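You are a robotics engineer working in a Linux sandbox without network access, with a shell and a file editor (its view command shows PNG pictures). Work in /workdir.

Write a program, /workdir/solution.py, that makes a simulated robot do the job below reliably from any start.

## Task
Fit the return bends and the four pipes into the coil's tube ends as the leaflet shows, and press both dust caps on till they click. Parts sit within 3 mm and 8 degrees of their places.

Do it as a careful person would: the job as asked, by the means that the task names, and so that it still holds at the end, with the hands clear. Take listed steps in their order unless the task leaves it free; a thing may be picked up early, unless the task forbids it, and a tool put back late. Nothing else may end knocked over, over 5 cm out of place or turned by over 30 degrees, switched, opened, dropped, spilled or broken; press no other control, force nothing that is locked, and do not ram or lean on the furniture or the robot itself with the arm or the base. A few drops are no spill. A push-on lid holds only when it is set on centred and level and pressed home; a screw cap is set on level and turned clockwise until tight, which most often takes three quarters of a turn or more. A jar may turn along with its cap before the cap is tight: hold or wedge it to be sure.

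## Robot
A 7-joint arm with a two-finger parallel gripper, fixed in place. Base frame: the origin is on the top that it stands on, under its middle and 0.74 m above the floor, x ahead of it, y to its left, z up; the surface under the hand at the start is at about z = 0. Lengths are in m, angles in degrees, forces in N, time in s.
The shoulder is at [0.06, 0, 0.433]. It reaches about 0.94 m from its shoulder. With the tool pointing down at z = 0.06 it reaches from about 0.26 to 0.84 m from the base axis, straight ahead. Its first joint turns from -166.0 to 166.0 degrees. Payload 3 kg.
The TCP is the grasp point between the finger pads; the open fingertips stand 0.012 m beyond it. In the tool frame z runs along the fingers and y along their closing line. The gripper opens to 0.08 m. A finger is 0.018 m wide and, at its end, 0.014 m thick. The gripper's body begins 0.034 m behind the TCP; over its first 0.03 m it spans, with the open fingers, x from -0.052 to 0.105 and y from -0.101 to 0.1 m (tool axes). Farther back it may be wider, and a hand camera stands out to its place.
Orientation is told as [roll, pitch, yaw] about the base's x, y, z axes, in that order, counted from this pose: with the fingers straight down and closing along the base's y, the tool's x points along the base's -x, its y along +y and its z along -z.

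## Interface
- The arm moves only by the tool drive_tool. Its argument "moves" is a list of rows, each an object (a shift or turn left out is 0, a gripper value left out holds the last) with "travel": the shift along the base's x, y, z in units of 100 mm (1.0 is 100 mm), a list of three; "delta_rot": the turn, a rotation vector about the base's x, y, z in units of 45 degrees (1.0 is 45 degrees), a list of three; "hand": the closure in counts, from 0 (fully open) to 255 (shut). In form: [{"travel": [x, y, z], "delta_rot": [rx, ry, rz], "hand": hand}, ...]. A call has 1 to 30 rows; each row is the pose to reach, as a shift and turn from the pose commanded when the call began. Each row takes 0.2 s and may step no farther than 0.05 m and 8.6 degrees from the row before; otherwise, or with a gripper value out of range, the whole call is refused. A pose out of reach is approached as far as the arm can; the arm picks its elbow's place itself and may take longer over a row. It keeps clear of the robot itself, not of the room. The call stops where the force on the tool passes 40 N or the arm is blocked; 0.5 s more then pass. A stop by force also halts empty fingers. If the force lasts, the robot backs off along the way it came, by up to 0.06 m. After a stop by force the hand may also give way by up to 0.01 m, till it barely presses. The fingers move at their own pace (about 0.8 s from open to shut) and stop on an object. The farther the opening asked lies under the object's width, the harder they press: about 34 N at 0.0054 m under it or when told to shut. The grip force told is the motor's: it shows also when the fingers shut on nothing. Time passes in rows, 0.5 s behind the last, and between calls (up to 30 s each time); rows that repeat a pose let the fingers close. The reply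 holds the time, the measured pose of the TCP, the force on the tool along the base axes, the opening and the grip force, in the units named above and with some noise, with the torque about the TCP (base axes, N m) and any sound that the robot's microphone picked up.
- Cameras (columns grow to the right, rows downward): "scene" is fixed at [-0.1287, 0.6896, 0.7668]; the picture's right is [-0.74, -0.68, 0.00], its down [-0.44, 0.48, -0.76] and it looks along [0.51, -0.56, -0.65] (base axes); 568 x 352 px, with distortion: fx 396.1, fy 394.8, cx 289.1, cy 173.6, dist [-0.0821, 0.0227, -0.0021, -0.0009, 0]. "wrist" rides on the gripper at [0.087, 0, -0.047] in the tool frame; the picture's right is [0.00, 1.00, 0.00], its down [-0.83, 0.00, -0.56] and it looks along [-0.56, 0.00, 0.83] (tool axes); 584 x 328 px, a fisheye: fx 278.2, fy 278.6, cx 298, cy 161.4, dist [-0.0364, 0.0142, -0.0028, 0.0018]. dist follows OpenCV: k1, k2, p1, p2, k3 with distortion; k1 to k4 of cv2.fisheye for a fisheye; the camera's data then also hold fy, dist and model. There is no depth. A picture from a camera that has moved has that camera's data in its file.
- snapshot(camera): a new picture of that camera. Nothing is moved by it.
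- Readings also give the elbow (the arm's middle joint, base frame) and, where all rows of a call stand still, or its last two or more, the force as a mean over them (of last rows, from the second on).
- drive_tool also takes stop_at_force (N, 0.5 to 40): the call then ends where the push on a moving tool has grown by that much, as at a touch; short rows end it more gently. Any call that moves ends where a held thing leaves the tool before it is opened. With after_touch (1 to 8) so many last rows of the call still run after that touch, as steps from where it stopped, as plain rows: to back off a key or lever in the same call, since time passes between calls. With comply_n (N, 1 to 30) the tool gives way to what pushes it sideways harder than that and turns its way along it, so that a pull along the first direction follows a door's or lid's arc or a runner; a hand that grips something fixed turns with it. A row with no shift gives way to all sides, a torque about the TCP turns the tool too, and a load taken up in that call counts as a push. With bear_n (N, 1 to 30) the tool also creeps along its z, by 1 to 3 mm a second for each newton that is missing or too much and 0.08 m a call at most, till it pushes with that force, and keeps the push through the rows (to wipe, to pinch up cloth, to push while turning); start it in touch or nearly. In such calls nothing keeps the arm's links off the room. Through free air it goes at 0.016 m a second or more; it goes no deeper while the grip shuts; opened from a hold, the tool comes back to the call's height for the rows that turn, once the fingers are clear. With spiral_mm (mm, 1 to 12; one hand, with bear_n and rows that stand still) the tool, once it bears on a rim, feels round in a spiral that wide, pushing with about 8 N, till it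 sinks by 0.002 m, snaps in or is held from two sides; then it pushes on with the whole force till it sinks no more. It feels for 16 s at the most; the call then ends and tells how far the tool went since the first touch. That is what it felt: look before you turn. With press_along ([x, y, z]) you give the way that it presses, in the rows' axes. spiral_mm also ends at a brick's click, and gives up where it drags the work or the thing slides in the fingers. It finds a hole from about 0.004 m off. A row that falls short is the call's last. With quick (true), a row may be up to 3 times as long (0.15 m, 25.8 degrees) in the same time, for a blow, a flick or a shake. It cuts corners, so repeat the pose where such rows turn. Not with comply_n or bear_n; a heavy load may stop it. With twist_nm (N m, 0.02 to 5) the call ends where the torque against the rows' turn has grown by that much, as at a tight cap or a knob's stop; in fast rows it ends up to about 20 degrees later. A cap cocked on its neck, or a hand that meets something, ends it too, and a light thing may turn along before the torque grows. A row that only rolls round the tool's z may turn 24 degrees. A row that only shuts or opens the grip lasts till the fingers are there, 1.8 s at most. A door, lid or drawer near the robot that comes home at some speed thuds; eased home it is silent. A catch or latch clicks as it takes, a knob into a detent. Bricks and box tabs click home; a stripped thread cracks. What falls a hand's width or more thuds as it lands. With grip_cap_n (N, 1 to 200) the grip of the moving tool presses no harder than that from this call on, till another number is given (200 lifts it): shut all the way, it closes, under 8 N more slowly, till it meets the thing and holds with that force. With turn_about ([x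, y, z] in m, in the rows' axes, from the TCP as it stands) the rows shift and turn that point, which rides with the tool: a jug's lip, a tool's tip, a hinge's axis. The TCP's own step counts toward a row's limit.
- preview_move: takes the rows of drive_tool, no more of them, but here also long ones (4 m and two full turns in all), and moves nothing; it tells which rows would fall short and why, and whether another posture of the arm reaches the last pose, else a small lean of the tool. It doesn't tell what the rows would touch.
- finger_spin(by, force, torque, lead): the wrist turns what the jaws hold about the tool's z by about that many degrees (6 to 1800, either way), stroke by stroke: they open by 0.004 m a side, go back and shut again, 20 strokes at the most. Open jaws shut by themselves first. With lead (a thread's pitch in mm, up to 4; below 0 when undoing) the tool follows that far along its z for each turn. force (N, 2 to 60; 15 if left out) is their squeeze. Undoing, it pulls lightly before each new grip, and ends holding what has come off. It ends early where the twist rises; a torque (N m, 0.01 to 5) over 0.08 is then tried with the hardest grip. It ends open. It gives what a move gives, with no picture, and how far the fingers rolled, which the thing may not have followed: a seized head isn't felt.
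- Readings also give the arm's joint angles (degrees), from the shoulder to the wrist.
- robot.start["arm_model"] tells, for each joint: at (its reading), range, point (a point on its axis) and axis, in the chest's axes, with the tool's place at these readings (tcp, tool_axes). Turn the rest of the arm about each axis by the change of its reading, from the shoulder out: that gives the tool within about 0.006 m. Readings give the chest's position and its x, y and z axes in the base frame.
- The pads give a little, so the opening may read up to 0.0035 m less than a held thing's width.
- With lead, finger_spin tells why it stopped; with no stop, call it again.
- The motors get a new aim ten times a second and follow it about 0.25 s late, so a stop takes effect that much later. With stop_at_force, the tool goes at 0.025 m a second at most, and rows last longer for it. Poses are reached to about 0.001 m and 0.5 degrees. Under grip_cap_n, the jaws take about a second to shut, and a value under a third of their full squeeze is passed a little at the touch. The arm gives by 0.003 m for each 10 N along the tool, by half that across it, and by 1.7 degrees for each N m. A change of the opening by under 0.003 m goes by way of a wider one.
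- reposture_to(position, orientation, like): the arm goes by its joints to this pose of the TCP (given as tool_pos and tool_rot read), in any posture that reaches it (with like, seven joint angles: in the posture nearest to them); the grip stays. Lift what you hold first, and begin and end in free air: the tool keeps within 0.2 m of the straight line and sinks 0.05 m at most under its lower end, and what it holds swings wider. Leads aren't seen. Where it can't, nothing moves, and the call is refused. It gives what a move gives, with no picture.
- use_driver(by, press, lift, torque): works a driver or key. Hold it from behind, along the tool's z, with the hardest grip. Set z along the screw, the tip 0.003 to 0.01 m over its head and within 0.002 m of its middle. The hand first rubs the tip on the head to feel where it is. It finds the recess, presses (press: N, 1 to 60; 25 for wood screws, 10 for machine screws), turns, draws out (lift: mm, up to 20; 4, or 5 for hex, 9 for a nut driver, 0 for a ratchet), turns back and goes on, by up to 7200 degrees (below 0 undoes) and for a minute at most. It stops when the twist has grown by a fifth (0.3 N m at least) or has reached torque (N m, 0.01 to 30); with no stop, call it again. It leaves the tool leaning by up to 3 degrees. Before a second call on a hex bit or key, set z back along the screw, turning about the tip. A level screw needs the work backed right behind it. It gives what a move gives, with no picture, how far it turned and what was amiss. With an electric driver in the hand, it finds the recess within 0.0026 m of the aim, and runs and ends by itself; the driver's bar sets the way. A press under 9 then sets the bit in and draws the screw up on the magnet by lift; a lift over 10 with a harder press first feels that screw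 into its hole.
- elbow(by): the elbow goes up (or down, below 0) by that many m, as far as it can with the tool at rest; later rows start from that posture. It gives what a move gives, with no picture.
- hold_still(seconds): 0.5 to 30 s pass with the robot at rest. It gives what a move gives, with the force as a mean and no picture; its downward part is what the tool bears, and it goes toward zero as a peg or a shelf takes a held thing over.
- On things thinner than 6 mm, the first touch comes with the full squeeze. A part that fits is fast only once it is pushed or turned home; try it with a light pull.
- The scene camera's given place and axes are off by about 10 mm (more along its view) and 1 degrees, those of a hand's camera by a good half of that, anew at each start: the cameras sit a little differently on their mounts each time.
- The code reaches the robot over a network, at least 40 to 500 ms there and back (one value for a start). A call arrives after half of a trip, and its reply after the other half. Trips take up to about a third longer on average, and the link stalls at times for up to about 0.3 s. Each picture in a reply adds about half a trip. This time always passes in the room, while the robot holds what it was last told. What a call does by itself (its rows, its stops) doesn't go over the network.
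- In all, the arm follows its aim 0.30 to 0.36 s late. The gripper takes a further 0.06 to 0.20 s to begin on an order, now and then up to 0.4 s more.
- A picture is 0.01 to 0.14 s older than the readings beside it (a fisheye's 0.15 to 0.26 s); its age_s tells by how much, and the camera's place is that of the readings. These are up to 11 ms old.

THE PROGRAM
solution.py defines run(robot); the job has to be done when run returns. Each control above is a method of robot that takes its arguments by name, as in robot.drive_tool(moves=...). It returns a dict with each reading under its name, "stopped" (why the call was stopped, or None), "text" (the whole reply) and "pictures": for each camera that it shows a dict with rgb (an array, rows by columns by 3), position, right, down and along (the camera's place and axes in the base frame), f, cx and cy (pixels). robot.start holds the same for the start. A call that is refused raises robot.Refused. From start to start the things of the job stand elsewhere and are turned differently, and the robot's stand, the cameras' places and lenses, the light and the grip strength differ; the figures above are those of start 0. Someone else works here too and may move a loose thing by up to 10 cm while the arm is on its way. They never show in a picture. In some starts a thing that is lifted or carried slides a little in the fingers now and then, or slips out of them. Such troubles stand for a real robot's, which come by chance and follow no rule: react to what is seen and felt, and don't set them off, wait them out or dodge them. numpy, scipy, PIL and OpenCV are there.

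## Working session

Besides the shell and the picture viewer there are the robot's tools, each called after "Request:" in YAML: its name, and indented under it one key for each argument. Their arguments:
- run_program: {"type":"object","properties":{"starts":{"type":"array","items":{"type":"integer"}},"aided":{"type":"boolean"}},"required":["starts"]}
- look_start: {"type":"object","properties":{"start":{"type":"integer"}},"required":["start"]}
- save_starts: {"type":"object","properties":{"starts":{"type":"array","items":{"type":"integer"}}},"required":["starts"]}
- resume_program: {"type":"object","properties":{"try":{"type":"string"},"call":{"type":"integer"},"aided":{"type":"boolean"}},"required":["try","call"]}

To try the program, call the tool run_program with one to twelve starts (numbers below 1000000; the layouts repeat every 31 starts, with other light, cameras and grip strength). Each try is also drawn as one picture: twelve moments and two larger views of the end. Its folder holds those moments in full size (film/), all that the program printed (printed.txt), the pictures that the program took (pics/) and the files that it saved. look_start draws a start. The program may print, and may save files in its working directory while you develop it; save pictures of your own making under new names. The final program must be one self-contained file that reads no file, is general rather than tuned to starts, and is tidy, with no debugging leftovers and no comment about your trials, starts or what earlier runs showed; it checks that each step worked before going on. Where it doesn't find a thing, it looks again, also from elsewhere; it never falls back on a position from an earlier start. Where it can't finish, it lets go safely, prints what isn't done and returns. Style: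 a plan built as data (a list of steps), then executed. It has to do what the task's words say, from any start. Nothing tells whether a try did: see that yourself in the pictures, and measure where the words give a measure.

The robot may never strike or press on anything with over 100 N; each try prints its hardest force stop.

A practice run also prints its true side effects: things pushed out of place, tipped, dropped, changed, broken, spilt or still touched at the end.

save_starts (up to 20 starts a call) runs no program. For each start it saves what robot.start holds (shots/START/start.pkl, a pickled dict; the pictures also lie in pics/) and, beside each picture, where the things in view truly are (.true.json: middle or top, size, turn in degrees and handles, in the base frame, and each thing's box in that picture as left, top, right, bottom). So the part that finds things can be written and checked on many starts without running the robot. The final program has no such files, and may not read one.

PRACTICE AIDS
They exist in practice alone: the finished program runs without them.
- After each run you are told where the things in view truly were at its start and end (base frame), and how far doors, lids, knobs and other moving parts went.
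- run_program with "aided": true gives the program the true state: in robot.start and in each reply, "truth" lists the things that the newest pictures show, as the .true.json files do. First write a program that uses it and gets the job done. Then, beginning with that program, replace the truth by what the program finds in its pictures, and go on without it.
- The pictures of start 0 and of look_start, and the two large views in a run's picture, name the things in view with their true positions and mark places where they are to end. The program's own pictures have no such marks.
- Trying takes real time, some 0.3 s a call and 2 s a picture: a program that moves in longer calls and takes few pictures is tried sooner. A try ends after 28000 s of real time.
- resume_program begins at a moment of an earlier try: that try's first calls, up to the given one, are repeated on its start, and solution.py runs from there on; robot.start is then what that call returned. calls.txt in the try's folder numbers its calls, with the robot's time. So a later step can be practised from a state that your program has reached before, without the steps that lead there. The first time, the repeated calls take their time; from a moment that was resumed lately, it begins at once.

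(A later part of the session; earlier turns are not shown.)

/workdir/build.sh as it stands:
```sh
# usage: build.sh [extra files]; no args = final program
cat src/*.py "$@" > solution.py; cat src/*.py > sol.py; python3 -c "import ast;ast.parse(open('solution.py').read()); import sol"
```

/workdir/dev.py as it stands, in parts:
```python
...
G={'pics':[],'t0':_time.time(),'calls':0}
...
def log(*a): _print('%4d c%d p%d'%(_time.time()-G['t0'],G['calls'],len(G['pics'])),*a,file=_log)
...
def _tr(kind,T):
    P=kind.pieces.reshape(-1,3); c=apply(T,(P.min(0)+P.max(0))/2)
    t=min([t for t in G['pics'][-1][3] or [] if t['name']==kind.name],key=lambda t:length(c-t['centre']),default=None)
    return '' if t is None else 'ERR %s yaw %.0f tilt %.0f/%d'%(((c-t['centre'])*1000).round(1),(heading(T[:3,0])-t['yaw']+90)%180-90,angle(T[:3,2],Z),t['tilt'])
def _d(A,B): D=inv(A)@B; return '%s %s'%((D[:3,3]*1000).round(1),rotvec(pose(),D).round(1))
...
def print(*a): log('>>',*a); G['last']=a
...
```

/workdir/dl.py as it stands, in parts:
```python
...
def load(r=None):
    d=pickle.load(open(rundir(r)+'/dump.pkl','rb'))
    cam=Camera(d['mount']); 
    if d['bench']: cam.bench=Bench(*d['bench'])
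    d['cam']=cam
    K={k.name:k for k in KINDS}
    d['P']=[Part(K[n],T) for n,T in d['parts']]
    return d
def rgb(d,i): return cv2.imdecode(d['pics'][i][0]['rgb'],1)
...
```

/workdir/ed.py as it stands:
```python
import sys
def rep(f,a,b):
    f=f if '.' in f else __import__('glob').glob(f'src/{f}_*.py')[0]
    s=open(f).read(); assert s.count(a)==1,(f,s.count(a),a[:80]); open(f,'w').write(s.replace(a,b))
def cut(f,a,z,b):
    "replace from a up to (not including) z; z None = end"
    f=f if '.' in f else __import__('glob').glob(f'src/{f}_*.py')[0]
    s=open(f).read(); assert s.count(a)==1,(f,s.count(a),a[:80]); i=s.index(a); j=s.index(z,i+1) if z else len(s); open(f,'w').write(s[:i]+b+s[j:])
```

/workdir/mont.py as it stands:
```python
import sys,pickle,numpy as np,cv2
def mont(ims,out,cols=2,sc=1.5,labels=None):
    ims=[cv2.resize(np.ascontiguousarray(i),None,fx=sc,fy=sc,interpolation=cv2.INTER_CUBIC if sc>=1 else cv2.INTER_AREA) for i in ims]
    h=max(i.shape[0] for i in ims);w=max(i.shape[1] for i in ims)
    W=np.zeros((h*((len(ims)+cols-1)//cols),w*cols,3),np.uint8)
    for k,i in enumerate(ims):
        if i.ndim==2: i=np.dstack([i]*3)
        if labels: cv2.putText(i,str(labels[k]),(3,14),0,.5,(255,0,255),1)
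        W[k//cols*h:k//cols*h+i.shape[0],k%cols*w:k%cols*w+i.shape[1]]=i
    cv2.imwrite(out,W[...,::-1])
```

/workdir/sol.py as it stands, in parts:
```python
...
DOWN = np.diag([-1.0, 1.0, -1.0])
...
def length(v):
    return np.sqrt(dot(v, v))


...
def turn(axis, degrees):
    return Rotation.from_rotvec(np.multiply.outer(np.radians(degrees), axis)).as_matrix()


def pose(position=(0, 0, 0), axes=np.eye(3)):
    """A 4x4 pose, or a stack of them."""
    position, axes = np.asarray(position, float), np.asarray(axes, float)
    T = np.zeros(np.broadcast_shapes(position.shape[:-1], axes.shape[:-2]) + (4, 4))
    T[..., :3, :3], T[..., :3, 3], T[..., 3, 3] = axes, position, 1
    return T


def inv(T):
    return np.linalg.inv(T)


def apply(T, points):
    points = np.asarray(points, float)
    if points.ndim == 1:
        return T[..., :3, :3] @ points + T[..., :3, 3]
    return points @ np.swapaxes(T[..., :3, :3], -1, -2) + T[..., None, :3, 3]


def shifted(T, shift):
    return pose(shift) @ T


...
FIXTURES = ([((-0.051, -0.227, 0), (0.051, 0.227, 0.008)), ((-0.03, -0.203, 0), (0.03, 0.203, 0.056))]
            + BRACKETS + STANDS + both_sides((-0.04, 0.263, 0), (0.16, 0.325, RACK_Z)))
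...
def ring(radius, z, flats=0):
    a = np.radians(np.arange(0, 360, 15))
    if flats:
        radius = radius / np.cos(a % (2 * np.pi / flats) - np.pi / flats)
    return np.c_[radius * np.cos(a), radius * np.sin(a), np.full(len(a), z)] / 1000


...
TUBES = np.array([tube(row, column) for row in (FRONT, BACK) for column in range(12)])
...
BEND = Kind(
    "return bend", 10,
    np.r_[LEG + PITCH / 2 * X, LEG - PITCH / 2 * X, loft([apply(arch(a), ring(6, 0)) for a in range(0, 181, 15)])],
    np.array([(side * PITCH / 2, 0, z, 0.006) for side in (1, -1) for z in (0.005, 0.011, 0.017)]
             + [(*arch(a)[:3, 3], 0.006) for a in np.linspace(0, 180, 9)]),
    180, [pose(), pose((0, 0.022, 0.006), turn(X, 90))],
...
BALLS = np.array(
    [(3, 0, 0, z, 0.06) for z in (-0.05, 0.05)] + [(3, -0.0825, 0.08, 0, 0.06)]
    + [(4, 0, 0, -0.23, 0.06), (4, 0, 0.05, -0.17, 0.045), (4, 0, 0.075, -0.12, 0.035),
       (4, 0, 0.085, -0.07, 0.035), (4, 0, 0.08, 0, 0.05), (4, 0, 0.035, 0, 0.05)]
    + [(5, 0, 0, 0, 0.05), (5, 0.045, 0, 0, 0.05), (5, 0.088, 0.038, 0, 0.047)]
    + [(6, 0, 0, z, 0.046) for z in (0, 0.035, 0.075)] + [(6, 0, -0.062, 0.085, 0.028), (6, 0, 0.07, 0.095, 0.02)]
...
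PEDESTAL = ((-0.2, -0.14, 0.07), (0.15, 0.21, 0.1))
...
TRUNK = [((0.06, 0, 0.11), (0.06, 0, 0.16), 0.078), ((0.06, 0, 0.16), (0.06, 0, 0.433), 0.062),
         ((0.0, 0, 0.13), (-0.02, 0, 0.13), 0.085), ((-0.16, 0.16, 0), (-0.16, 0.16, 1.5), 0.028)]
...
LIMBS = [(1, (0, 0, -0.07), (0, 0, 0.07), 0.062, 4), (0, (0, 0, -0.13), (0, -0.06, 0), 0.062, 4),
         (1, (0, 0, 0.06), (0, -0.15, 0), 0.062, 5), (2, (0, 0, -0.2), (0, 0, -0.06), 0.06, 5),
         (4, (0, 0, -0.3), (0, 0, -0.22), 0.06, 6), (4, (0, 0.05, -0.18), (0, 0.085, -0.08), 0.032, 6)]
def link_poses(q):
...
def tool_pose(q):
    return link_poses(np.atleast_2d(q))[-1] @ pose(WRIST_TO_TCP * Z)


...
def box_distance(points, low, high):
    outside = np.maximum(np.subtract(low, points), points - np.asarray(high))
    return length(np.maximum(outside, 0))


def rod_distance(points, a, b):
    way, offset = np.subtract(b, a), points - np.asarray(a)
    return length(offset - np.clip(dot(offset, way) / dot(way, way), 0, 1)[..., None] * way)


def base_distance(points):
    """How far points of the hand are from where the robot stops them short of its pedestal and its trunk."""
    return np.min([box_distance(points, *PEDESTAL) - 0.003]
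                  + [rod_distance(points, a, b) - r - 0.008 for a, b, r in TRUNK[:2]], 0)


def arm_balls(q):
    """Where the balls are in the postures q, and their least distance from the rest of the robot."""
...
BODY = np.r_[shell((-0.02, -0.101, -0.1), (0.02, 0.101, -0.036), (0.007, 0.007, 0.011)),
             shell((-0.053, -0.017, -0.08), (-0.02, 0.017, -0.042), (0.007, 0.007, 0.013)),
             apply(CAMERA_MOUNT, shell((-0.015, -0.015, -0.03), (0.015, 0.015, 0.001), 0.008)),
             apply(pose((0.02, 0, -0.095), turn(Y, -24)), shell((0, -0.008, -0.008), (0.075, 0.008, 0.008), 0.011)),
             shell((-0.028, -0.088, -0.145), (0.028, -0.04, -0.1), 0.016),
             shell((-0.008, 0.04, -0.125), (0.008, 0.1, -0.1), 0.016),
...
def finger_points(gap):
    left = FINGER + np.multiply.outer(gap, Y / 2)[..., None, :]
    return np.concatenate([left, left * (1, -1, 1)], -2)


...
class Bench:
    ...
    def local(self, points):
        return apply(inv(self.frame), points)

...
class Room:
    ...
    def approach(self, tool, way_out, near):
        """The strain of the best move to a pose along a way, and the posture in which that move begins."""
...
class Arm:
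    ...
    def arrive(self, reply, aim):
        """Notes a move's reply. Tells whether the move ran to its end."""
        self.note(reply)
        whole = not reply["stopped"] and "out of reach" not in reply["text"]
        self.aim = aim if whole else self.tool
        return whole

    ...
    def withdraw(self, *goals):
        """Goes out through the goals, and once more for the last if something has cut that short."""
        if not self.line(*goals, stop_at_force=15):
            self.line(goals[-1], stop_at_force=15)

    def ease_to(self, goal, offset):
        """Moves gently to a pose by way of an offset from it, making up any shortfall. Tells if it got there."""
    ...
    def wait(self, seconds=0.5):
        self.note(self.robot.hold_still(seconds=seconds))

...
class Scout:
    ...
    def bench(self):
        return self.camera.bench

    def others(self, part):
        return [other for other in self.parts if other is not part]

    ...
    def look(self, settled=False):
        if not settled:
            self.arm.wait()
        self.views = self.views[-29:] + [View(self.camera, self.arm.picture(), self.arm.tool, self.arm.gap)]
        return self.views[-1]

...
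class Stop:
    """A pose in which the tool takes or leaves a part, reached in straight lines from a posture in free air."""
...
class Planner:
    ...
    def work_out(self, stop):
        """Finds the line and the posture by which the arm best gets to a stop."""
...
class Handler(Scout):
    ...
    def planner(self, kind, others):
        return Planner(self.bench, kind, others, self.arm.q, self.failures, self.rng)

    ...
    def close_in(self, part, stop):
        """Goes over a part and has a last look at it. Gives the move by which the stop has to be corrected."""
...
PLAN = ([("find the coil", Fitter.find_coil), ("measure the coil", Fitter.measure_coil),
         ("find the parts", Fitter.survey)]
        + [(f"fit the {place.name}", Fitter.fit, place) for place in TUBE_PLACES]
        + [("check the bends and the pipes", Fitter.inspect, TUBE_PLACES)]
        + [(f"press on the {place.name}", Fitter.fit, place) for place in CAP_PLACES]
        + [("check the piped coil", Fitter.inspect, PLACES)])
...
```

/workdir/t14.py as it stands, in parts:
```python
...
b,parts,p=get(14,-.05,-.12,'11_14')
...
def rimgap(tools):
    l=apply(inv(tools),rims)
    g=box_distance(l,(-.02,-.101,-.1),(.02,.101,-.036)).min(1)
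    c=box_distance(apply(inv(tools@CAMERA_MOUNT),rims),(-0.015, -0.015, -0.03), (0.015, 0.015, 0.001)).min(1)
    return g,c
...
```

```bash
cd /workdir; cat mkres.py; python3 mkres.py 40_138 27; cut -c1-200 dev_r.py
```

```text
# mkres.py RUN npic -> dev_r.py : start a resumed run with the state known at that picture
from dl import *
d=load(sys.argv[1]); P=[s for s in d['stock'] if s[0]<=int(sys.argv[2])][-1][3]
open('dev_r.py','w').write('''
def _state(s):
    s.arm.line(shifted(s.arm.tool,.03*Z)); s.camera.mount=np.array(%r); s.camera.bench=Bench(np.array(%r))
    K={k.name:k for k in KINDS}; PL={p.name:p for p in PLACES}
    s.parts=[Part(K[a],np.array(T),PL.get(p)) for a,T,p in %r]; s.look()
PLAN[:2]=[('state',_state)]
'''%(d['mount'].tolist(),d['bench'][0].tolist(),[(a,T.tolist(),p) for a,T,p in P]))

def _state(s):
    s.arm.line(shifted(s.arm.tool,.03*Z)); s.camera.mount=np.array([[-0.008769911534205949, -0.8217408927385813, -0.5697938169661737, 0.08687191020523254], [0.9999246813576199, -0.012099261211771935, 
    K={k.name:k for k in KINDS}; PL={p.name:p for p in PLACES}
    s.parts=[Part(K[a],np.array(T),PL.get(p)) for a,T,p in [('thin inlet pipe', [[0.9999999488269434, 0.00031991578653612057, 0.0, 0.29989328013859634], [-0.00031991578653612057, 0.9999999488269434, 0
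PLAN[:2]=[('state',_state)]
```

```bash
cd /workdir; cat > dev_e.py <<'E'
VAR=dict(h=.0265,tilt=-8,across=-.004,cap=200)
def _exp(s):
    a=s.arm; p=min(s.parts,key=lambda p:length(s.bench.local(p.middle)[:2]-(-.05,-.124)))
    T=pose((0,0,VAR['h']),turn(Z,90 if p.pose[1,0]>0 else 270)@turn(Y,VAR['tilt'])@DOWN)@pose((-VAR['across'],0,-.012))
    pl=s.planner(BEND,s.others(p)); st=Stop(shifted(p.pose@T,.004*Z),p.pose,.06,0); pl.work_out(st); st.tool=p.pose@T
    log('stop',st.cost,st.hover)
    tool=s.close_in(p,st)@st.tool; out=shifted(tool,st.lead),a.tool
    log('arr',a.ease_to(tool,st.lead),_d(tool,a.tool),a.support); s.look()
    a.arrive(a.robot.drive_tool(moves=[{'hand':255}]*2,grip_cap_n=VAR['cap']),a.aim); log('gap',a.gap,a.squeeze,a.support,_d(tool,a.tool)); s.look()
    a.withdraw(*out); log('gap',a.gap,a.squeeze)
    for k in range(3): a.wait(15); log('gap',a.gap,a.squeeze)
    s.look()
PLAN[1:]=[('exp',_exp)]
E
sh build.sh dev_r.py dev.py dev_e.py
```

```text
(no output)
```

Request:
resume_program:
  try: "040_start138"
  call: 112

```text
start 138: the program ran to its end; ended at 1081 s after 650 calls; force stops 0; side effects: none; picture: runs/041_start138/film.png
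truly, at the start (base frame, m): thin inlet pipe middle [0.3, 0.58, 0.044], turned -90.0 degrees; outlet pipe middle [0.35, 0.58, 0.039], turned -90.0 degrees; thin inlet pipe middle [0.3, -0.18, 0.044], turned -90.0 degrees; outlet pipe middle [0.35, -0.18, 0.039], turned -90.0 degrees; return bend middle [0.388, 0.32, 0.022], turned 144.0 degrees; return bend middle [0.201, 0.076, 0.03], turned -73.0 degrees; return bend middle [0.179, 0.275, 0.026], turned 9.0 degrees; return bend middle [0.4, 0.26, 0.022], turned -70.0 degrees; return bend middle [0.357, 0.381, 0.022], turned 61.0 degrees; return bend middle [0.377, 0.087, 0.022], turned -132.0 degrees; return bend middle [0.129, 0.659, 0.022], turned -122.0 degrees; return bend middle [0.212, -0.201, 0.022], turned 145.0 degrees; return bend middle [0.179, 0.408, 0.026], turned -177.0 degrees; return bend middle [0.338, 0.023, 0.006], turned 13.0 degrees; dust cap middle [0.092, 0.519, 0.008], turned 135.0 degrees; dust cap middle [0.392, 0.004, 0.008], turned -162.0 degrees
truly, at the end (base frame, m): thin inlet pipe middle [0.3, 0.58, 0.044], turned -90.0 degrees; outlet pipe middle [0.35, 0.58, 0.039], turned -90.0 degrees; thin inlet pipe middle [0.3, -0.18, 0.044], turned -90.0 degrees; outlet pipe middle [0.35, -0.18, 0.039], turned -90.0 degrees; return bend middle [0.388, 0.32, 0.022], turned 144.0 degrees; return bend middle [0.201, 0.076, 0.03], turned -73.0 degrees; return bend middle [0.04, 0.474, 0.022], turned 0.0 degrees; return bend middle [0.4, 0.26, 0.022], turned -70.0 degrees; return bend middle [0.357, 0.381, 0.022], turned 61.0 degrees; return bend middle [0.377, 0.087, 0.022], turned -132.0 degrees; return bend middle [0.129, 0.659, 0.022], turned -122.0 degrees; return bend middle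 [0.212, -0.201, 0.022], turned 145.0 degrees; return bend middle [0.179, 0.408, 0.026], turned -177.0 degrees; return bend middle [0.338, 0.023, 0.006], turned 13.0 degrees; dust cap middle [0.092, 0.519, 0.008], turned 135.0 degrees; dust cap middle [0.392, 0.004, 0.008], turned -162.0 degrees
('Not done (the arm would fall short of the return bend):', 'exp')
```

```bash
cd /workdir; cut -c1-260 runs/041_start138/log.txt | head -24; wc -l runs/041_start138/log.txt; grep -c preview runs/041_start138/log.txt
```

```text
 104 c3 p1 stop 4.839243564617569 [ 28.989   17.568   19.3912 169.6852 120.8903  -0.9468  90.2686]
 107 c4 p1 !REFUSED reposture_to it found no way there; nothing moved [ 29.  18.  19. 170. 121.  -1.  90.] [ 27.5   9.4  17.7 166.5 101.1   7.6  91.2]
 108 c5 p1 !REFUSED reposture_to it found no way there; nothing moved [ 29.  18.  19. 170. 121.  -1.  90.] [ 29.5  13.4  17.5 168.  111.6   3.4  90.3]
 109 c6 p1 !REFUSED reposture_to it found no way there; nothing moved [ 29.  18.  19. 170. 121.  -1.  90.] [ 30.1  15.2  17.8 169.2 114.9   1.6  91.8]
 109 c7 p1   . drive_tool  ["row 2 (row 2: the arm would meet the robot's body; short by 0.004 m and 1.0 degrees)"]  [-0.5, -0.4, -0.1] [28.6, 17.4, 19.2, 169.1, 122.0, -0.9, 88.0]
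 111 c9 p1 !REFUSED reposture_to it found no way there; nothing moved [ 29.  18.  19. 170. 121.  -1.  90.] [ -0.7   7.6  41.3 163.9 118.2 -12.7  87.8]
 112 c10 p1 !REFUSED reposture_to it found no way there; nothing moved [ 29.  18.  19. 170. 121.  -1.  90.] [ 15.7  12.2  28.6 166.5 122.1  -6.5  86.3]
 113 c11 p1 !REFUSED reposture_to it found no way there; nothing moved [ 29.  18.  19. 170. 121.  -1.  90.] [ 20.9  15.2  24.5 167.4 124.   -4.1  85. ]
 114 c12 p1 !REFUSED reposture_to it found no way there; nothing moved [ 29.  18.  19. 170. 121.  -1.  90.] [ 25.5  16.7  20.8 167.9 125.4  -2.6  84. ]
 114 c13 p1   . drive_tool  ["row 2 (row 2: the arm would meet the robot's body; short by 0.005 m and 1.0 degrees)"]  [0.1, -1.2, 0.5] [25.6, 17.9, 21.0, 168.3, 125.5, -2.3, 84.1]
 118 c15 p1 !REFUSED reposture_to it found no way there; nothing moved [ 29.  18.  19. 170. 121.  -1.  90.] [ 15.9  13.6  27.5 160.5 120.8  -6.   88.3]
 119 c16 p1 !REFUSED reposture_to it found no way there; nothing moved [ 29.  18.  19. 170. 121.  -1.  90.] [ 21.7  15.7  23.6 164.7 122.9  -3.7  86.8]
 119 c17 p1 !REFUSED reposture_to it found no way there; nothing moved [ 29.  18.  19. 170. 121.  -1.  90.] [ 24.5  17.   21.9 166.6 123.9  -3.   86. ]
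 120 c18 p1   . drive_tool  ["row 2 (row 2: the arm would meet the robot's body; short by 0.004 m and 0.0 degrees)"]  [-1.0, 0.0, 0.6] [27.5, 17.9, 19.3, 168.4, 124.9, -1.4, 84.7]
 122 c20 p1 !REFUSED reposture_to it found no way there; nothing moved [ 29.  18.  19. 170. 121.  -1.  90.] [ 17.8   9.8  25.7 165.4 123.3  -5.9  85.5]
 123 c21 p1 !REFUSED reposture_to it found no way there; nothing moved [ 29.  18.  19. 170. 121.  -1.  90.] [ 21.   14.2  24.4 166.9 123.7  -4.3  85.5]
 123 c22 p1 !REFUSED reposture_to it found no way there; nothing moved [ 29.  18.  19. 170. 121.  -1.  90.] [ 22.8  16.3  23.3 167.8 123.8  -3.3  85.6]
 124 c23 p1   . drive_tool  ["row 2 (row 2: the arm would meet the robot's body; short by 0.005 m and 1.0 degrees)"]  [-0.5, -0.2, -1.3] [25.6, 17.8, 21.4, 168.4, 124.5, -2.4, 85.3]
 125 c24 p1 >> the arm would fall short of the return bend
 125 c24 p1 stop 8.674840872487078 [ 28.989   17.568   19.3912 169.6852 120.8903  -0.9468  90.2686]
 126 c25 p1 !REFUSED reposture_to it found no way there; nothing moved [ 29.  18.  19. 170. 121.  -1.  90.] [ 20.4  14.5  23.8 161.2 122.   -4.   87.6]
 127 c26 p1 !REFUSED reposture_to it found no way there; nothing moved [ 29.  18.  19. 170. 121.  -1.  90.] [ 22.3  16.4  23.3 165.  122.9  -3.   86.7]
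 127 c27 p1 !REFUSED reposture_to it found no way there; nothing moved [ 29.  18.  19. 170. 121.  -1.  90.] [ 24.2  17.4  22.1 166.8 123.6  -2.5  85.8]
 128 c28 p1   . drive_tool  ["row 2 (row 2: the arm would meet the robot's body; short by 0.005 m and 1.0 degrees)"]  [0.2, 0.0, 0.1] [24.6, 18.2, 22.2, 168.4, 123.5, -2.3, 86.0]
367 runs/041_start138/log.txt
0
```

```bash
cd /workdir; cat > t14c.py <<'E'
exec(open('t14.py').read().split('for h in')[0])
for q in ([28.989,17.568,19.3912,169.6852,120.8903,-0.9468,90.2686],[28.6, 17.4, 19.2, 169.1, 122.0, -0.9, 88.0],[25.6, 17.9, 21.0, 168.3, 125.5, -2.3, 84.1],[-24,27,62,165,137,-24,72],[-22.5,24.1,61,165.2,130.4,-20.9,73.9],[23.4, 36.8, -13.4, 157.6, -115.3, -5.6, -61.3],[28.2, 34.5, 14.3, 157.5, 124.9, -3.6, 91.5]):
    q=np.array([q],float); links=link_poses(q); balls,own=arm_balls(q); G=[]
    for n,(a,b_,r) in enumerate(TRUNK): g=rod_distance(balls,a,b_)[0]-r-BALLS[:,4]+.012*(BALLS[:,3]>.1); G.append(('T%d'%n,g.argmin(),round(g.min(),3)))
    for n,(link,a,b_,r,first) in enumerate(LIMBS):
        g=np.where(BALLS[:,0]>=first,rod_distance(balls, apply(links[link], a)[:, None], apply(links[link], b_)[:, None])[0]-r-BALLS[:,4],1); G.append(('L%d'%n,g.argmin(),round(g.min(),3)))
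    print(q[0],own,tool_pose(q)[0,:3,3],[(a,int(b_),float(c)) for a,b_,c in G if c<.06])
for h in (.029,.028,.027,.026):
  for tilt in (-12,-14,-16,-18):
    A=np.arange(-.004,.0091,.001)
    tools=np.array([p.pose@pose((0,0,h),turn(Z,90)@turn(Y,tilt)@DOWN)@pose((-a,0,-.012)) for a in A]); g,c=rimgap(tools); ped=base_distance(apply(tools,BODY)).min(1); m=np.minimum(np.minimum(g,c),ped); n=m.argmax()
    print(h,tilt,'across %.0f rim %.1f cam %.1f ped %.1f'%(A[n]*1e3,g[n]*1e3,c[n]*1e3,ped[n]*1e3),'| at across 3: rim %.1f'%(g[7]*1e3))
E
python3 t14c.py | tail -23
```

```text
[ 28.989   17.568   19.3912 169.6852 120.8903  -0.9468  90.2686] [0.0355] [0.1891 0.0716 0.116 ] [('T0', 33, 0.036), ('T1', 33, 0.048)]
[ 28.6  17.4  19.2 169.1 122.   -0.9  88. ] [0.0394] [0.1932 0.0746 0.1164] [('T0', 33, 0.039), ('T1', 33, 0.052)]
[ 25.6  17.9  21.  168.3 125.5  -2.3  84.1] [0.0386] [0.1925 0.0729 0.1176] [('T0', 33, 0.039), ('T1', 33, 0.051)]
[-24.  27.  62. 165. 137. -24.  72.] [0.0442] [0.1681 0.073  0.159 ] [('T0', 33, 0.05), ('T1', 33, 0.044), ('L0', 11, 0.049), ('L1', 33, 0.051), ('L2', 11, 0.054), ('L5', 12, 0.047)]
[-22.5  24.1  61.  165.2 130.4 -20.9  73.9] [0.0499] [0.1955 0.0746 0.1524] [('L0', 11, 0.056), ('L5', 12, 0.05)]
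[  23.4   36.8  -13.4  157.6 -115.3   -5.6  -61.3] [0.032] [0.1973 0.0774 0.0564] [('T0', 33, 0.055)]
[ 28.2  34.5  14.3 157.5 124.9  -3.6  91.5] [0.0363] [0.1987 0.0757 0.0635] [('T0', 33, 0.053)]
0.029 -12 across 0 rim 4.7 cam 12.6 ped 4.8 | at across 3: rim 5.7
0.029 -14 across 3 rim 4.6 cam 10.0 ped 4.9 | at across 3: rim 4.6
0.029 -16 across 7 rim 4.8 cam 7.1 ped 5.2 | at across 3: rim 3.4
0.029 -18 across 9 rim 4.6 cam 5.4 ped 7.1 | at across 3: rim 2.1
0.028 -12 across 1 rim 4.2 cam 11.3 ped 3.8 | at across 3: rim 4.7
0.028 -14 across 4 rim 4.0 cam 8.8 ped 3.7 | at across 3: rim 3.6
0.028 -16 across 8 rim 4.2 cam 5.9 ped 4.0 | at across 3: rim 2.4
0.028 -18 across 9 rim 3.6 cam 4.8 ped 6.3 | at across 3: rim 1.1
0.027 -12 across 1 rim 3.2 cam 10.6 ped 3.7 | at across 3: rim 3.7
0.027 -14 across 4 rim 3.1 cam 8.2 ped 3.4 | at across 3: rim 2.6
0.027 -16 across 8 rim 3.2 cam 5.3 ped 3.3 | at across 3: rim 1.6
0.027 -18 across 9 rim 2.6 cam 4.3 ped 5.6 | at across 3: rim 0.2
0.026 -12 across 2 rim 2.5 cam 9.4 ped 2.8 | at across 3: rim 2.7
0.026 -14 across 5 rim 2.2 cam 7.0 ped 2.3 | at across 3: rim 1.6
0.026 -16 across 8 rim 2.2 cam 4.7 ped 2.7 | at across 3: rim 1.0
0.026 -18 across 9 rim 1.7 cam 4.0 ped 4.9 | at across 3: rim 0.0
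```

```bash
cd /workdir; cat > dev_e.py <<'E'
VAR=dict(h=.028,tilt=-13,across=.002,cap=200)
def _exp(s):
  try:
    a=s.arm; p=min(s.parts,key=lambda p:length(s.bench.local(p.middle)[:2]-(-.05,-.124)))
    T=pose((0,0,VAR['h']),turn(Z,90 if p.pose[1,0]>0 else 270)@turn(Y,VAR['tilt'])@DOWN)@pose((-VAR['across'],0,-.012))
    pl=s.planner(BEND,s.others(p)); st=Stop(p.pose@T,p.pose,.06,0)
    st.cost,st.hover=pl.room.approach(st.tool,np.outer(np.linspace(0,.1,8),(.03,0,1)),a.q)
    log('stop',st.cost,st.hover)
    c=s.close_in(p,st); log('corr',_d(st.tool,c@st.tool),G['m']); tool=c@st.tool; out=shifted(tool,st.lead),a.tool
    log('arr',a.ease_to(tool,st.lead),_d(tool,a.tool),a.support); s.look(); log(_tr(BEND,p.pose))
    a.arrive(a.robot.drive_tool(moves=[{'hand':255}]*2,grip_cap_n=VAR['cap']),a.aim); log('gap',a.gap,a.squeeze,a.support,_d(tool,a.tool)); s.look(); log(_tr(BEND,p.pose))
    a.withdraw(*out); log('gap',a.gap,a.squeeze)
    for k in range(3): a.wait(15); log('gap',a.gap,a.squeeze)
    s.look()
  except Setback as e: raise RuntimeError(e)
PLAN[1:]=[('exp',_exp)]
E
sh build.sh dev_r.py dev.py dev_e.py
```

```text
(no output)
```

Request:
resume_program:
  try: "040_start138"
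  call: 112
  aided: true

```text
start 138: the program ran to its end; ended at 354 s after 23 calls; force stops 0; side effects: none; picture: runs/042_start138/film.png
truly, at the start (base frame, m): thin inlet pipe middle [0.3, 0.58, 0.044], turned -90.0 degrees; outlet pipe middle [0.35, 0.58, 0.039], turned -90.0 degrees; thin inlet pipe middle [0.3, -0.18, 0.044], turned -90.0 degrees; outlet pipe middle [0.35, -0.18, 0.039], turned -90.0 degrees; return bend middle [0.388, 0.32, 0.022], turned 144.0 degrees; return bend middle [0.201, 0.076, 0.03], turned -73.0 degrees; return bend middle [0.179, 0.275, 0.026], turned 9.0 degrees; return bend middle [0.4, 0.26, 0.022], turned -70.0 degrees; return bend middle [0.357, 0.381, 0.022], turned 61.0 degrees; return bend middle [0.377, 0.087, 0.022], turned -132.0 degrees; return bend middle [0.129, 0.659, 0.022], turned -122.0 degrees; return bend middle [0.212, -0.201, 0.022], turned 145.0 degrees; return bend middle [0.179, 0.408, 0.026], turned -177.0 degrees; return bend middle [0.338, 0.023, 0.006], turned 13.0 degrees; dust cap middle [0.092, 0.519, 0.008], turned 135.0 degrees; dust cap middle [0.392, 0.004, 0.008], turned -162.0 degrees
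truly, at the end (base frame, m): thin inlet pipe middle [0.3, 0.58, 0.044], turned -90.0 degrees; outlet pipe middle [0.35, 0.58, 0.039], turned -90.0 degrees; thin inlet pipe middle [0.3, -0.18, 0.044], turned -90.0 degrees; outlet pipe middle [0.35, -0.18, 0.039], turned -90.0 degrees; return bend middle [0.388, 0.32, 0.022], turned 144.0 degrees; return bend middle [0.176, 0.072, 0.006], turned -90.0 degrees; return bend middle [0.04, 0.474, 0.022], turned 0.0 degrees; return bend middle [0.4, 0.26, 0.022], turned -70.0 degrees; return bend middle [0.357, 0.381, 0.022], turned 61.0 degrees; return bend middle [0.377, 0.087, 0.022], turned -132.0 degrees; return bend middle [0.129, 0.659, 0.022], turned -122.0 degrees; return bend middle [0.212, -0.201, 0.022], turned 145.0 degrees; return bend middle [0.179, 0.408, 0.026], turned -177.0 degrees; return bend middle [0.338, 0.023, 0.006], turned 13.0 degrees; dust cap middle [0.092, 0.519, 0.008], turned 135.0 degrees; dust cap middle [0.392, 0.004, 0.008], turned -162.0 degrees
('All the parts are in their places, and both caps have clicked.',)
```

```bash
cd /workdir; cut -c1-260 runs/042_start138/log.txt | head -24
```

```text
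   3 c3 p1 stop 4.475630389714334 [-24.5783  29.6263  61.5396 163.6059 123.9696 -25.1179  75.3434]
  11 c8 p2 corr [-1.8  0.2  0.4] [0.3 0.  1.3] 0.9642857142857143
  14 c11 p2   . drive_tool stopped in row 8: TOUCH; the commanded pose now lies on the row's line, as far along as the tool got []  [0.8, -0.2, -0.2] 
  14 c11 p2 arr False [ -2.4  -0.  -12.2] [0.2 0.3 0.2] -0.2
  16 c13 p3 ERR [-2.1 -0.5 -1.4] yaw -2 tilt 1/0
  17 c14 p3 gap 0.0001 31.4 17.7 [ -3.6  -0.2 -16. ] [0.2 0.3 0.2]
  19 c16 p4 ERR [ 1.9  1.5 -1.4] yaw -2 tilt 1/5
  21 c17 p4 gap 0.0001 32.1
  27 c18 p4 gap 0.0001 32.0
  32 c19 p4 gap 0.0001 32.2
  39 c20 p4 gap 0.0001 32.0
  41 c22 p5 >> All the parts are in their places, and both caps have clicked.
  43 c23 p5   . drive_tool  ['row 6 (row 6: joint 5, 6 at its end (1 is at the shoulder); short by 0.008 m and 0.0 degrees)']  [-0.7, -1.1, 0.6] [-51.9, 12.9, 81.8, 159.6, 163.9, -32.7, 29.0]
  43 c23 p5 end cpu 2
```

```bash
cd /workdir; python3 - <<'E'
from mont import mont
from dl import *
d=load('42_138')
mont([rgb(d,i)[...,::-1].copy() for i in range(1,5)],'pics/l14.png',2,1.4,list('1234'))
b=d['cam'].bench
rims=apply(b.frame,np.concatenate([ring(8.7,0)+t for t in TUBES]))
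for i in (2,3):
    T=d['pics'][i][1]; print(T.round(4)); l=apply(inv(T),rims); g=box_distance(l,(-.02,-.101,-.1),(.02,.101,-.036)); print('rim',g.min(),l[g.argmin()]); P=apply(T,BODY); g=box_distance(P,*PEDESTAL); print('ped',g.min(),BODY[g.argmin()],P[g.argmin()])
    print([t for t in d['pics'][i][3] if t['name']=='return bend' and t['centre'][0]<.22 and abs(t['centre'][1]-.07)<.05])
print(d['Q'][6:14])
E
ls runs/042_start138/film
```

```text
[[ 0.9395  0.2608 -0.2223  0.2002]
 [ 0.257  -0.9653 -0.0463  0.0753]
 [-0.2267 -0.0136 -0.9739  0.0593]
 [ 0.      0.      0.      1.    ]]
rim 0.014886153135686695 [ 0.0239  0.0572 -0.0216]
ped 0.013075427303504666 [-0.02  -0.101 -0.036] [0.1631 0.1693 0.1003]
[{'name': 'return bend', 'centre': [0.201, 0.076, 0.03], 'size': [0.044, 0.013, 0.044], 'yaw': -73.0, 'tilt': 0, 'foot_top_z': [0.008, 0.052]}]
[[ 0.9395  0.2608 -0.2223  0.2   ]
 [ 0.257  -0.9653 -0.0463  0.0752]
 [-0.2267 -0.0136 -0.9739  0.0632]
 [ 0.      0.      0.      1.    ]]
rim 0.018791850900227905 [ 0.025   0.0572 -0.0179]
ped 0.01353012438476217 [-0.02  -0.101 -0.036] [0.1629 0.1692 0.1042]
[{'name': 'return bend', 'centre': [0.197, 0.074, 0.03], 'size': [0.044, 0.013, 0.044], 'yaw': -73.0, 'tilt': 5, 'foot_top_z': [0.007, 0.053]}]
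[(10, 'drive_tool', 2, None, [25.9, 30.6, 16.2, 160.9, 119.3, -2.1, 86.5], 286.0), (11, 'drive_tool', 11, None, [32.7, 33.7, 9.9, 158.7, 122.6, 1.2, 83.6], 288.5), (12, 'hold_still', 0, None, [32.6, 33.7, 9.9, 158.7, 122.6, 1.2, 83.6], 289.9), (14, 'drive_tool', 2, None, [31.2, 32.8, 11.3, 159.3, 121.8, 0.4, 84.3], 292.7), (15, 'hold_still', 0, None, [31.2, 32.8, 11.3, 159.3, 121.8, 0.4, 84.3], 294.2), (17, 'drive_tool', 7, None, [-19.7, 27.1, 55.6, 161.8, 131.1, -22.8, 67.0], 299.5), (18, 'hold_still', 0, None, [-19.8, 27.1, 55.6, 161.7, 131.2, -22.9, 67.0], 315.6), (19, 'hold_still', 0, None, [-19.8, 27.1, 55.6, 161.7, 131.2, -22.9, 67.0], 331.5)]
00_265s.png
01_265s.png
02_279s.png
03_279s.png
04_294s.png
05_294s.png
06_316s.png
07_316s.png
08_347s.png
09_347s.png
10_354s.png
11_354s.png
```

View /workdir/pics/l14.png

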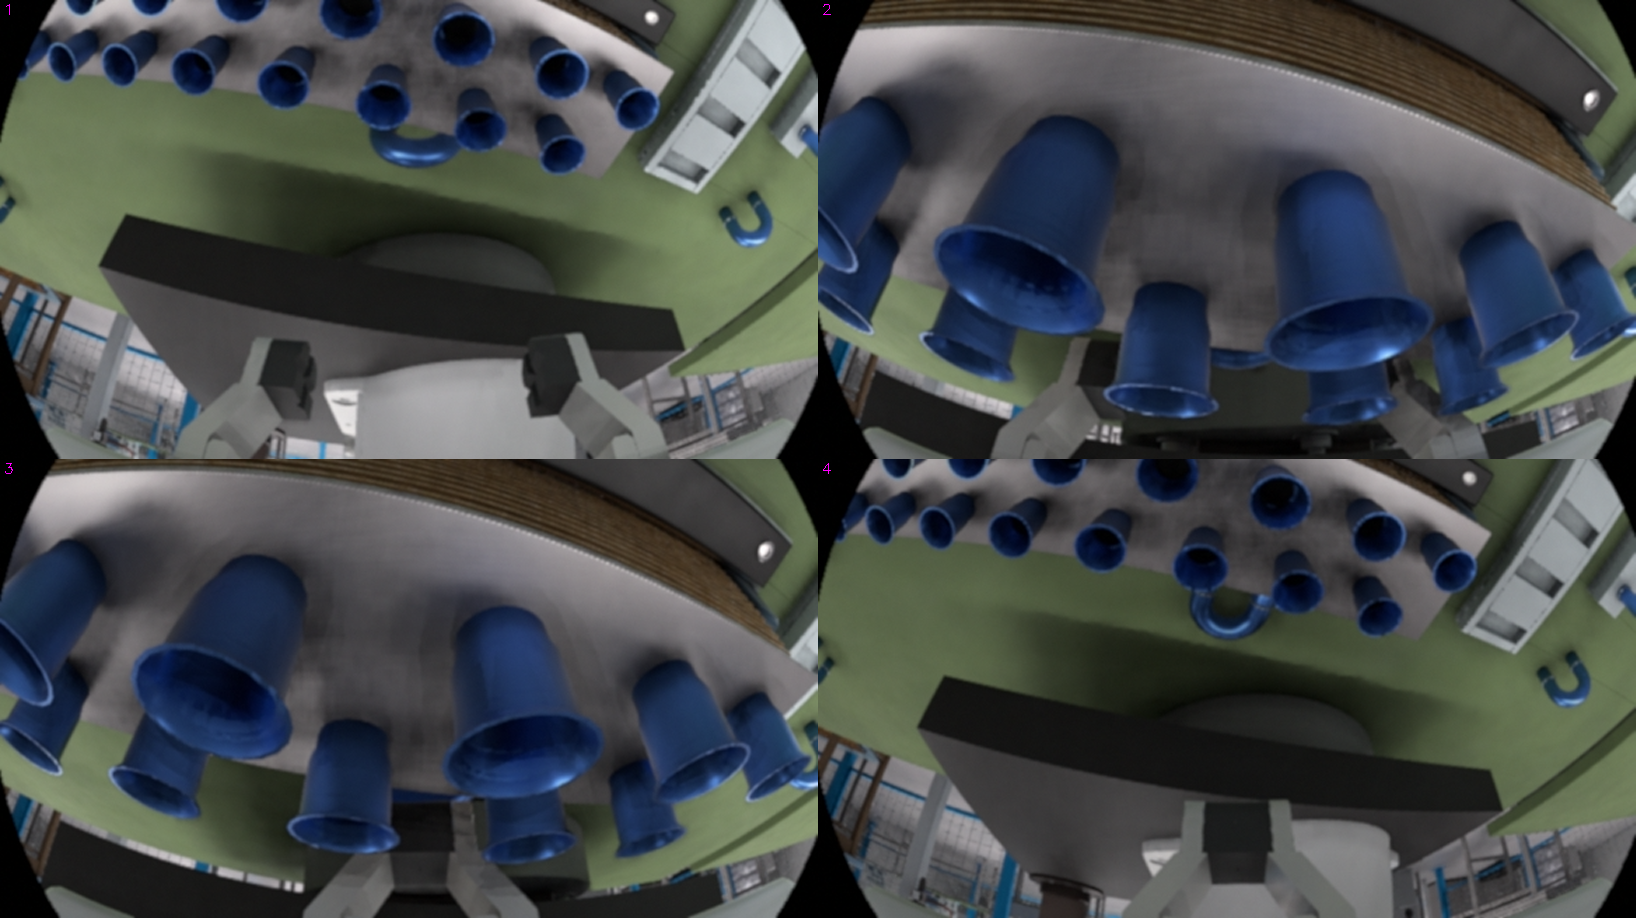

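```bash
cd /workdir; grep -n "RESTING" src/e_vision.py; grep -n "def measured" -A22 src/e_vision.py; grep -n "def settled\|def settle" -A25 src/e_vision.py; cat > t14d.py <<'E'
exec(open('t14.py').read().split('for h in')[0])
p.pose=pose((.2007,.076,.008),turn(Z,107))
R=[]
for h in (.030,.028,.027):
 for tilt in (-6,-8,-10,-12,-14,-16):
  O=[(a,tw) for a in np.arange(-.006,.0091,.001) for tw in range(0,-17,-2)]
  tools=np.array([p.pose@pose((0,0,h),turn(Z,90+tw)@turn(Y,tilt)@DOWN)@pose((-a,0,-.012)) for a,tw in O])
  g,c=rimgap(tools); ped=base_distance(apply(tools,BODY)).min(1)
  F=apply(tools,finger_points(.051)); f=box_distance(b.local(F),*FIXTURES[1]).min(1)
  l=apply(inv(tools),rims); l[...,1]=abs(l[...,1])-.0255; fr=box_distance(l,(-.0105,0,-.036),(.0105,.026,.012)).min(1)
  x=np.abs(apply(inv(tools)@p.pose,[(.02,0,h),(-.02,0,h)])[...,0]).max(1)
  m=np.min([g-.001,c,ped,f,fr,.009-x],0); n=(m+np.array(O)[:,1]*2e-5).argmax()
  print(h,tilt,np.round(O[n],3),'rim %.1f cam %.1f ped %.1f finger %.1f %.1f pad %.1f'%tuple(1e3*v[n] for v in (g,c,ped,f,fr,.009-x)))
E
python3 t14d.py | tail -18
```

```text
350:RESTING = np.array([0.005, 0.005, 0.0001, 0.1, 0.1, 10])
372:        fitted, match = refine(Part(part.kind, fitted), views, others, RESTING, reaches=(2,))
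365:def measured(part, views, others):
366-    """The part as the views show it, and the share of its outline that matches."""
367-    fitted, match = refine(part, views, others, LOOSE)
368-    if part.kind is CAP:
369-        fitted = max(fitted, fitted @ CAP.rests[2], key=lambda T: openness(T, views) + 0.001 * T[2, 2])
370-    fitted, resting = tidied(part.kind, fitted, views[0].camera.bench)
371-    if resting:
372-        fitted, match = refine(Part(part.kind, fitted), views, others, RESTING, reaches=(2,))
373-    return Part(part.kind, fitted), match
374-
375-
376-def identify(cloud, views, kinds, others):
377-    """The part of one of these kinds that a cloud is, or None."""
378-    views = best_views(views, cloud)
379-    if len(views) < 2:
380-        return None
381-    yellow = np.mean([sample(view.yellow, view.project(cloud)).mean() for view in views])
382-    kinds, best = [kind for kind in kinds if (yellow > 0.25 if kind is CAP else yellow < 0.7)], (None, 0.55)
383-    for thorough in (False, True):
384-        for kind in kinds:
385-            axes = np.concatenate([turn(Z, np.arange(0, 360, 15)) @ rest[:3, :3] for rest in kind.rests[:2]])
386-            middles = cloud.mean(0)
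387-            if thorough:
0.03 -6 [ -0.002 -14.   ] rim 9.5 cam 24.1 ped 1.8 finger 3.6 7.9 pad 2.2
0.03 -8 [ -0.001 -14.   ] rim 8.6 cam 22.5 ped 2.9 finger 3.8 7.5 pad 3.2
0.03 -10 [  0. -14.] rim 7.8 cam 20.9 ped 4.1 finger 4.1 7.2 pad 4.2
0.03 -12 [  0. -16.] rim 6.8 cam 20.1 ped 7.0 finger 4.9 7.3 pad 3.6
0.03 -14 [  0. -16.] rim 5.8 cam 19.6 ped 9.5 finger 4.1 5.8 pad 3.7
0.03 -16 [  0. -16.] rim 4.7 cam 19.5 ped 12.0 finger 3.2 4.4 pad 3.7
0.028 -6 [ -0.002 -14.   ] rim 7.5 cam 22.6 ped 1.8 finger 3.5 7.7 pad 2.2
0.028 -8 [ -0.001 -14.   ] rim 6.6 cam 21.0 ped 2.9 finger 3.5 7.3 pad 3.2
0.028 -10 [  0. -16.] rim 5.8 cam 19.6 ped 4.6 finger 4.9 8.3 pad 3.6
0.028 -12 [  0. -16.] rim 4.8 cam 18.8 ped 6.8 finger 4.1 6.8 pad 3.6
0.028 -14 [  0.001 -14.   ] rim 4.0 cam 17.7 ped 7.6 finger 2.7 4.9 pad 3.3
0.028 -16 [  0.002 -14.   ] rim 3.2 cam 17.1 ped 9.3 finger 2.9 4.4 pad 2.3
0.027 -6 [ -0.002 -14.   ] rim 6.5 cam 21.8 ped 1.8 finger 3.0 7.6 pad 2.2
0.027 -8 [ -0.001 -14.   ] rim 5.6 cam 20.2 ped 2.9 finger 3.1 7.1 pad 3.2
0.027 -10 [  0. -16.] rim 4.8 cam 18.8 ped 4.6 finger 4.7 8.1 pad 3.6
0.027 -12 [  0.001 -14.   ] rim 4.0 cam 17.5 ped 5.3 finger 3.4 6.2 pad 3.3
0.027 -14 [  0.002 -14.   ] rim 3.2 cam 16.5 ped 6.6 finger 3.6 5.6 pad 2.3
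0.027 -16 [  0.004 -10.   ] rim 2.8 cam 15.2 ped 6.4 finger 1.8 3.1 pad 1.7
```

```bash
cd /workdir; python3 - <<'E'
from ed import *
rep('dev_e.py',"VAR=dict(h=.028,tilt=-13,across=.002,cap=200)","VAR=dict(h=.028,tilt=-11,across=.0,cap=200,tw=-14)")
rep('dev_e.py',"turn(Z,90 if p.pose[1,0]>0 else 270)","turn(Z,VAR['tw']+(90 if p.pose[1,0]>0 else 270))")
rep('dev_e.py',"p.pose,.06,0)","p.pose,.053,0)")
E
sh build.sh dev_r.py dev.py dev_e.py
```

```text
(no output)
```

Request:
resume_program:
  try: "040_start138"
  call: 112
  aided: true

```text
start 138: the program ran to its end; ended at 362 s after 28 calls; force stops 0; side effects: none; picture: runs/043_start138/film.png
truly, at the start (base frame, m): thin inlet pipe middle [0.3, 0.58, 0.044], turned -90.0 degrees; outlet pipe middle [0.35, 0.58, 0.039], turned -90.0 degrees; thin inlet pipe middle [0.3, -0.18, 0.044], turned -90.0 degrees; outlet pipe middle [0.35, -0.18, 0.039], turned -90.0 degrees; return bend middle [0.388, 0.32, 0.022], turned 144.0 degrees; return bend middle [0.201, 0.076, 0.03], turned -73.0 degrees; return bend middle [0.179, 0.275, 0.026], turned 9.0 degrees; return bend middle [0.4, 0.26, 0.022], turned -70.0 degrees; return bend middle [0.357, 0.381, 0.022], turned 61.0 degrees; return bend middle [0.377, 0.087, 0.022], turned -132.0 degrees; return bend middle [0.129, 0.659, 0.022], turned -122.0 degrees; return bend middle [0.212, -0.201, 0.022], turned 145.0 degrees; return bend middle [0.179, 0.408, 0.026], turned -177.0 degrees; return bend middle [0.338, 0.023, 0.006], turned 13.0 degrees; dust cap middle [0.092, 0.519, 0.008], turned 135.0 degrees; dust cap middle [0.392, 0.004, 0.008], turned -162.0 degrees
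truly, at the end (base frame, m): thin inlet pipe middle [0.3, 0.58, 0.044], turned -90.0 degrees; outlet pipe middle [0.35, 0.58, 0.039], turned -90.0 degrees; thin inlet pipe middle [0.3, -0.18, 0.044], turned -90.0 degrees; outlet pipe middle [0.35, -0.18, 0.039], turned -90.0 degrees; return bend middle [0.388, 0.32, 0.022], turned 144.0 degrees; return bend middle [0.13, 0.06, 0.006], turned 120.0 degrees; return bend middle [0.04, 0.474, 0.022], turned 0.0 degrees; return bend middle [0.4, 0.26, 0.022], turned -70.0 degrees; return bend middle [0.357, 0.381, 0.022], turned 61.0 degrees; return bend middle [0.377, 0.087, 0.022], turned -132.0 degrees; return bend middle [0.129, 0.659, 0.022], turned -122.0 degrees; return bend middle [0.212, -0.201, 0.022], turned 145.0 degrees; return bend middle [0.179, 0.408, 0.026], turned -177.0 degrees; return bend middle [0.338, 0.023, 0.006], turned 13.0 degrees; dust cap middle [0.092, 0.519, 0.008], turned 135.0 degrees; dust cap middle [0.392, 0.004, 0.008], turned -162.0 degrees
('All the parts are in their places, and both caps have clicked.',)
```

```bash
cd /workdir; cut -c1-260 runs/043_start138/log.txt | head -24
```

```text
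   4 c3 p1 stop 4.920887772871385 [-27.1275  26.445   62.4856 165.0271 125.0453 -20.5036  86.5387]
  12 c9 p2 corr [-1.2  0.3  0.2] [-0.  -0.  -0.1] 0.9736842105263158
  17 c15 p2 arr True [-0.5 -0.7 -0.3] [-0.   0.4 -0. ] 0.2
  19 c17 p3 ERR [-138.5   52.9   22.6] yaw -86 tilt 1/90
  20 c18 p3 gap 0.0389 40.7 1.7 [-0.6 -0.5 -0.8] [-0.1  0.4  0.1]
  23 c20 p4 ERR [-138.5   52.9   22.6] yaw -86 tilt 1/90
  24 c21 p4   . drive_tool stopped in row 2: the held thing left the tool; the commanded pose is now the measured one []  [-0.7, -0.3, -1.1] [32.7, 34.0, 6.9, 157.8, 132.2, 4.2, 83.4]
  26 c22 p4 gap 0.0 27.3
  34 c23 p4 gap 0.0 26.8
  40 c24 p4 gap 0.0 26.8
  46 c25 p4 gap 0.0 27.2
  48 c27 p5 >> All the parts are in their places, and both caps have clicked.
  50 c28 p5   . drive_tool  ['row 7 (row 7: joint 5, 6 at its end (1 is at the shoulder); short by 0.015 m and 0.0 degrees)']  [-0.3, 0.0, 0.2] [-73.2, 14.7, 101.1, 161.4, 163.9, -32.9, 41.5]
  50 c28 p5 end cpu 2
```

```bash
cd /workdir; sed -i 's/cap=200/cap=7/' dev_e.py; sh build.sh dev_r.py dev.py dev_e.py
```

```text
(no output)
```

Request:
resume_program:
  try: "040_start138"
  call: 112
  aided: true

```text
start 138: the program ran to its end; ended at 359 s after 25 calls; force stops 0; side effects: rb bend1 is still touched; picture: runs/044_start138/film.png
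truly, at the start (base frame, m): thin inlet pipe middle [0.3, 0.58, 0.044], turned -90.0 degrees; outlet pipe middle [0.35, 0.58, 0.039], turned -90.0 degrees; thin inlet pipe middle [0.3, -0.18, 0.044], turned -90.0 degrees; outlet pipe middle [0.35, -0.18, 0.039], turned -90.0 degrees; return bend middle [0.388, 0.32, 0.022], turned 144.0 degrees; return bend middle [0.201, 0.076, 0.03], turned -73.0 degrees; return bend middle [0.179, 0.275, 0.026], turned 9.0 degrees; return bend middle [0.4, 0.26, 0.022], turned -70.0 degrees; return bend middle [0.357, 0.381, 0.022], turned 61.0 degrees; return bend middle [0.377, 0.087, 0.022], turned -132.0 degrees; return bend middle [0.129, 0.659, 0.022], turned -122.0 degrees; return bend middle [0.212, -0.201, 0.022], turned 145.0 degrees; return bend middle [0.179, 0.408, 0.026], turned -177.0 degrees; return bend middle [0.338, 0.023, 0.006], turned 13.0 degrees; dust cap middle [0.092, 0.519, 0.008], turned 135.0 degrees; dust cap middle [0.392, 0.004, 0.008], turned -162.0 degrees
truly, at the end (base frame, m): thin inlet pipe middle [0.3, 0.58, 0.044], turned -90.0 degrees; outlet pipe middle [0.35, 0.58, 0.039], turned -90.0 degrees; thin inlet pipe middle [0.3, -0.18, 0.044], turned -90.0 degrees; outlet pipe middle [0.35, -0.18, 0.039], turned -90.0 degrees; return bend middle [0.388, 0.32, 0.022], turned 144.0 degrees; return bend middle [0.205, 0.077, 0.219], turned -70.0 degrees; return bend middle [0.04, 0.474, 0.022], turned 0.0 degrees; return bend middle [0.4, 0.26, 0.022], turned -70.0 degrees; return bend middle [0.357, 0.381, 0.022], turned 61.0 degrees; return bend middle [0.377, 0.087, 0.022], turned -132.0 degrees; return bend middle [0.129, 0.659, 0.022], turned -122.0 degrees; return bend middle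 [0.212, -0.201, 0.022], turned 145.0 degrees; return bend middle [0.179, 0.408, 0.026], turned -177.0 degrees; return bend middle [0.338, 0.023, 0.006], turned 13.0 degrees; dust cap middle [0.092, 0.519, 0.008], turned 135.0 degrees; dust cap middle [0.392, 0.004, 0.008], turned -162.0 degrees
('All the parts are in their places, and both caps have clicked.',)
```

```bash
cd /workdir; cut -c1-260 runs/044_start138/log.txt | head -24
```

```text
   4 c3 p1 stop 4.920887772871385 [-27.1275  26.445   62.4856 165.0271 125.0453 -20.5036  86.5387]
  12 c9 p2 corr [-1.3  0.4  0.3] [0.1 0.  0.3] 0.9605263157894737
  16 c13 p2 arr True [ 0.5  0.  -0.3] [0.2 0.1 0. ] -0.8
  18 c15 p3 ERR [-138.6   52.8   22.6] yaw -87 tilt 1/90
  19 c16 p3 gap 0.0394 8.6 1.6 [ 0.4 -0.1 -0.6] [ 0.1  0.1 -0.3]
  22 c18 p4 ERR [-138.6   52.8   22.6] yaw -87 tilt 1/90
  25 c19 p4 gap 0.0392 6.9
  33 c20 p4 gap 0.0392 6.6
  40 c21 p4 gap 0.0389 6.9
  47 c22 p4 gap 0.0389 6.4
  50 c24 p5 >> All the parts are in their places, and both caps have clicked.
  52 c25 p5   . drive_tool  ['row 7 (row 7: joint 5, 6 at its end (1 is at the shoulder); short by 0.015 m and 0.0 degrees)']  [-0.5, -0.1, -0.1] [-73.4, 14.8, 101.4, 161.3, 163.8, -32.8, 41.4]
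  52 c25 p5 end cpu 2
```

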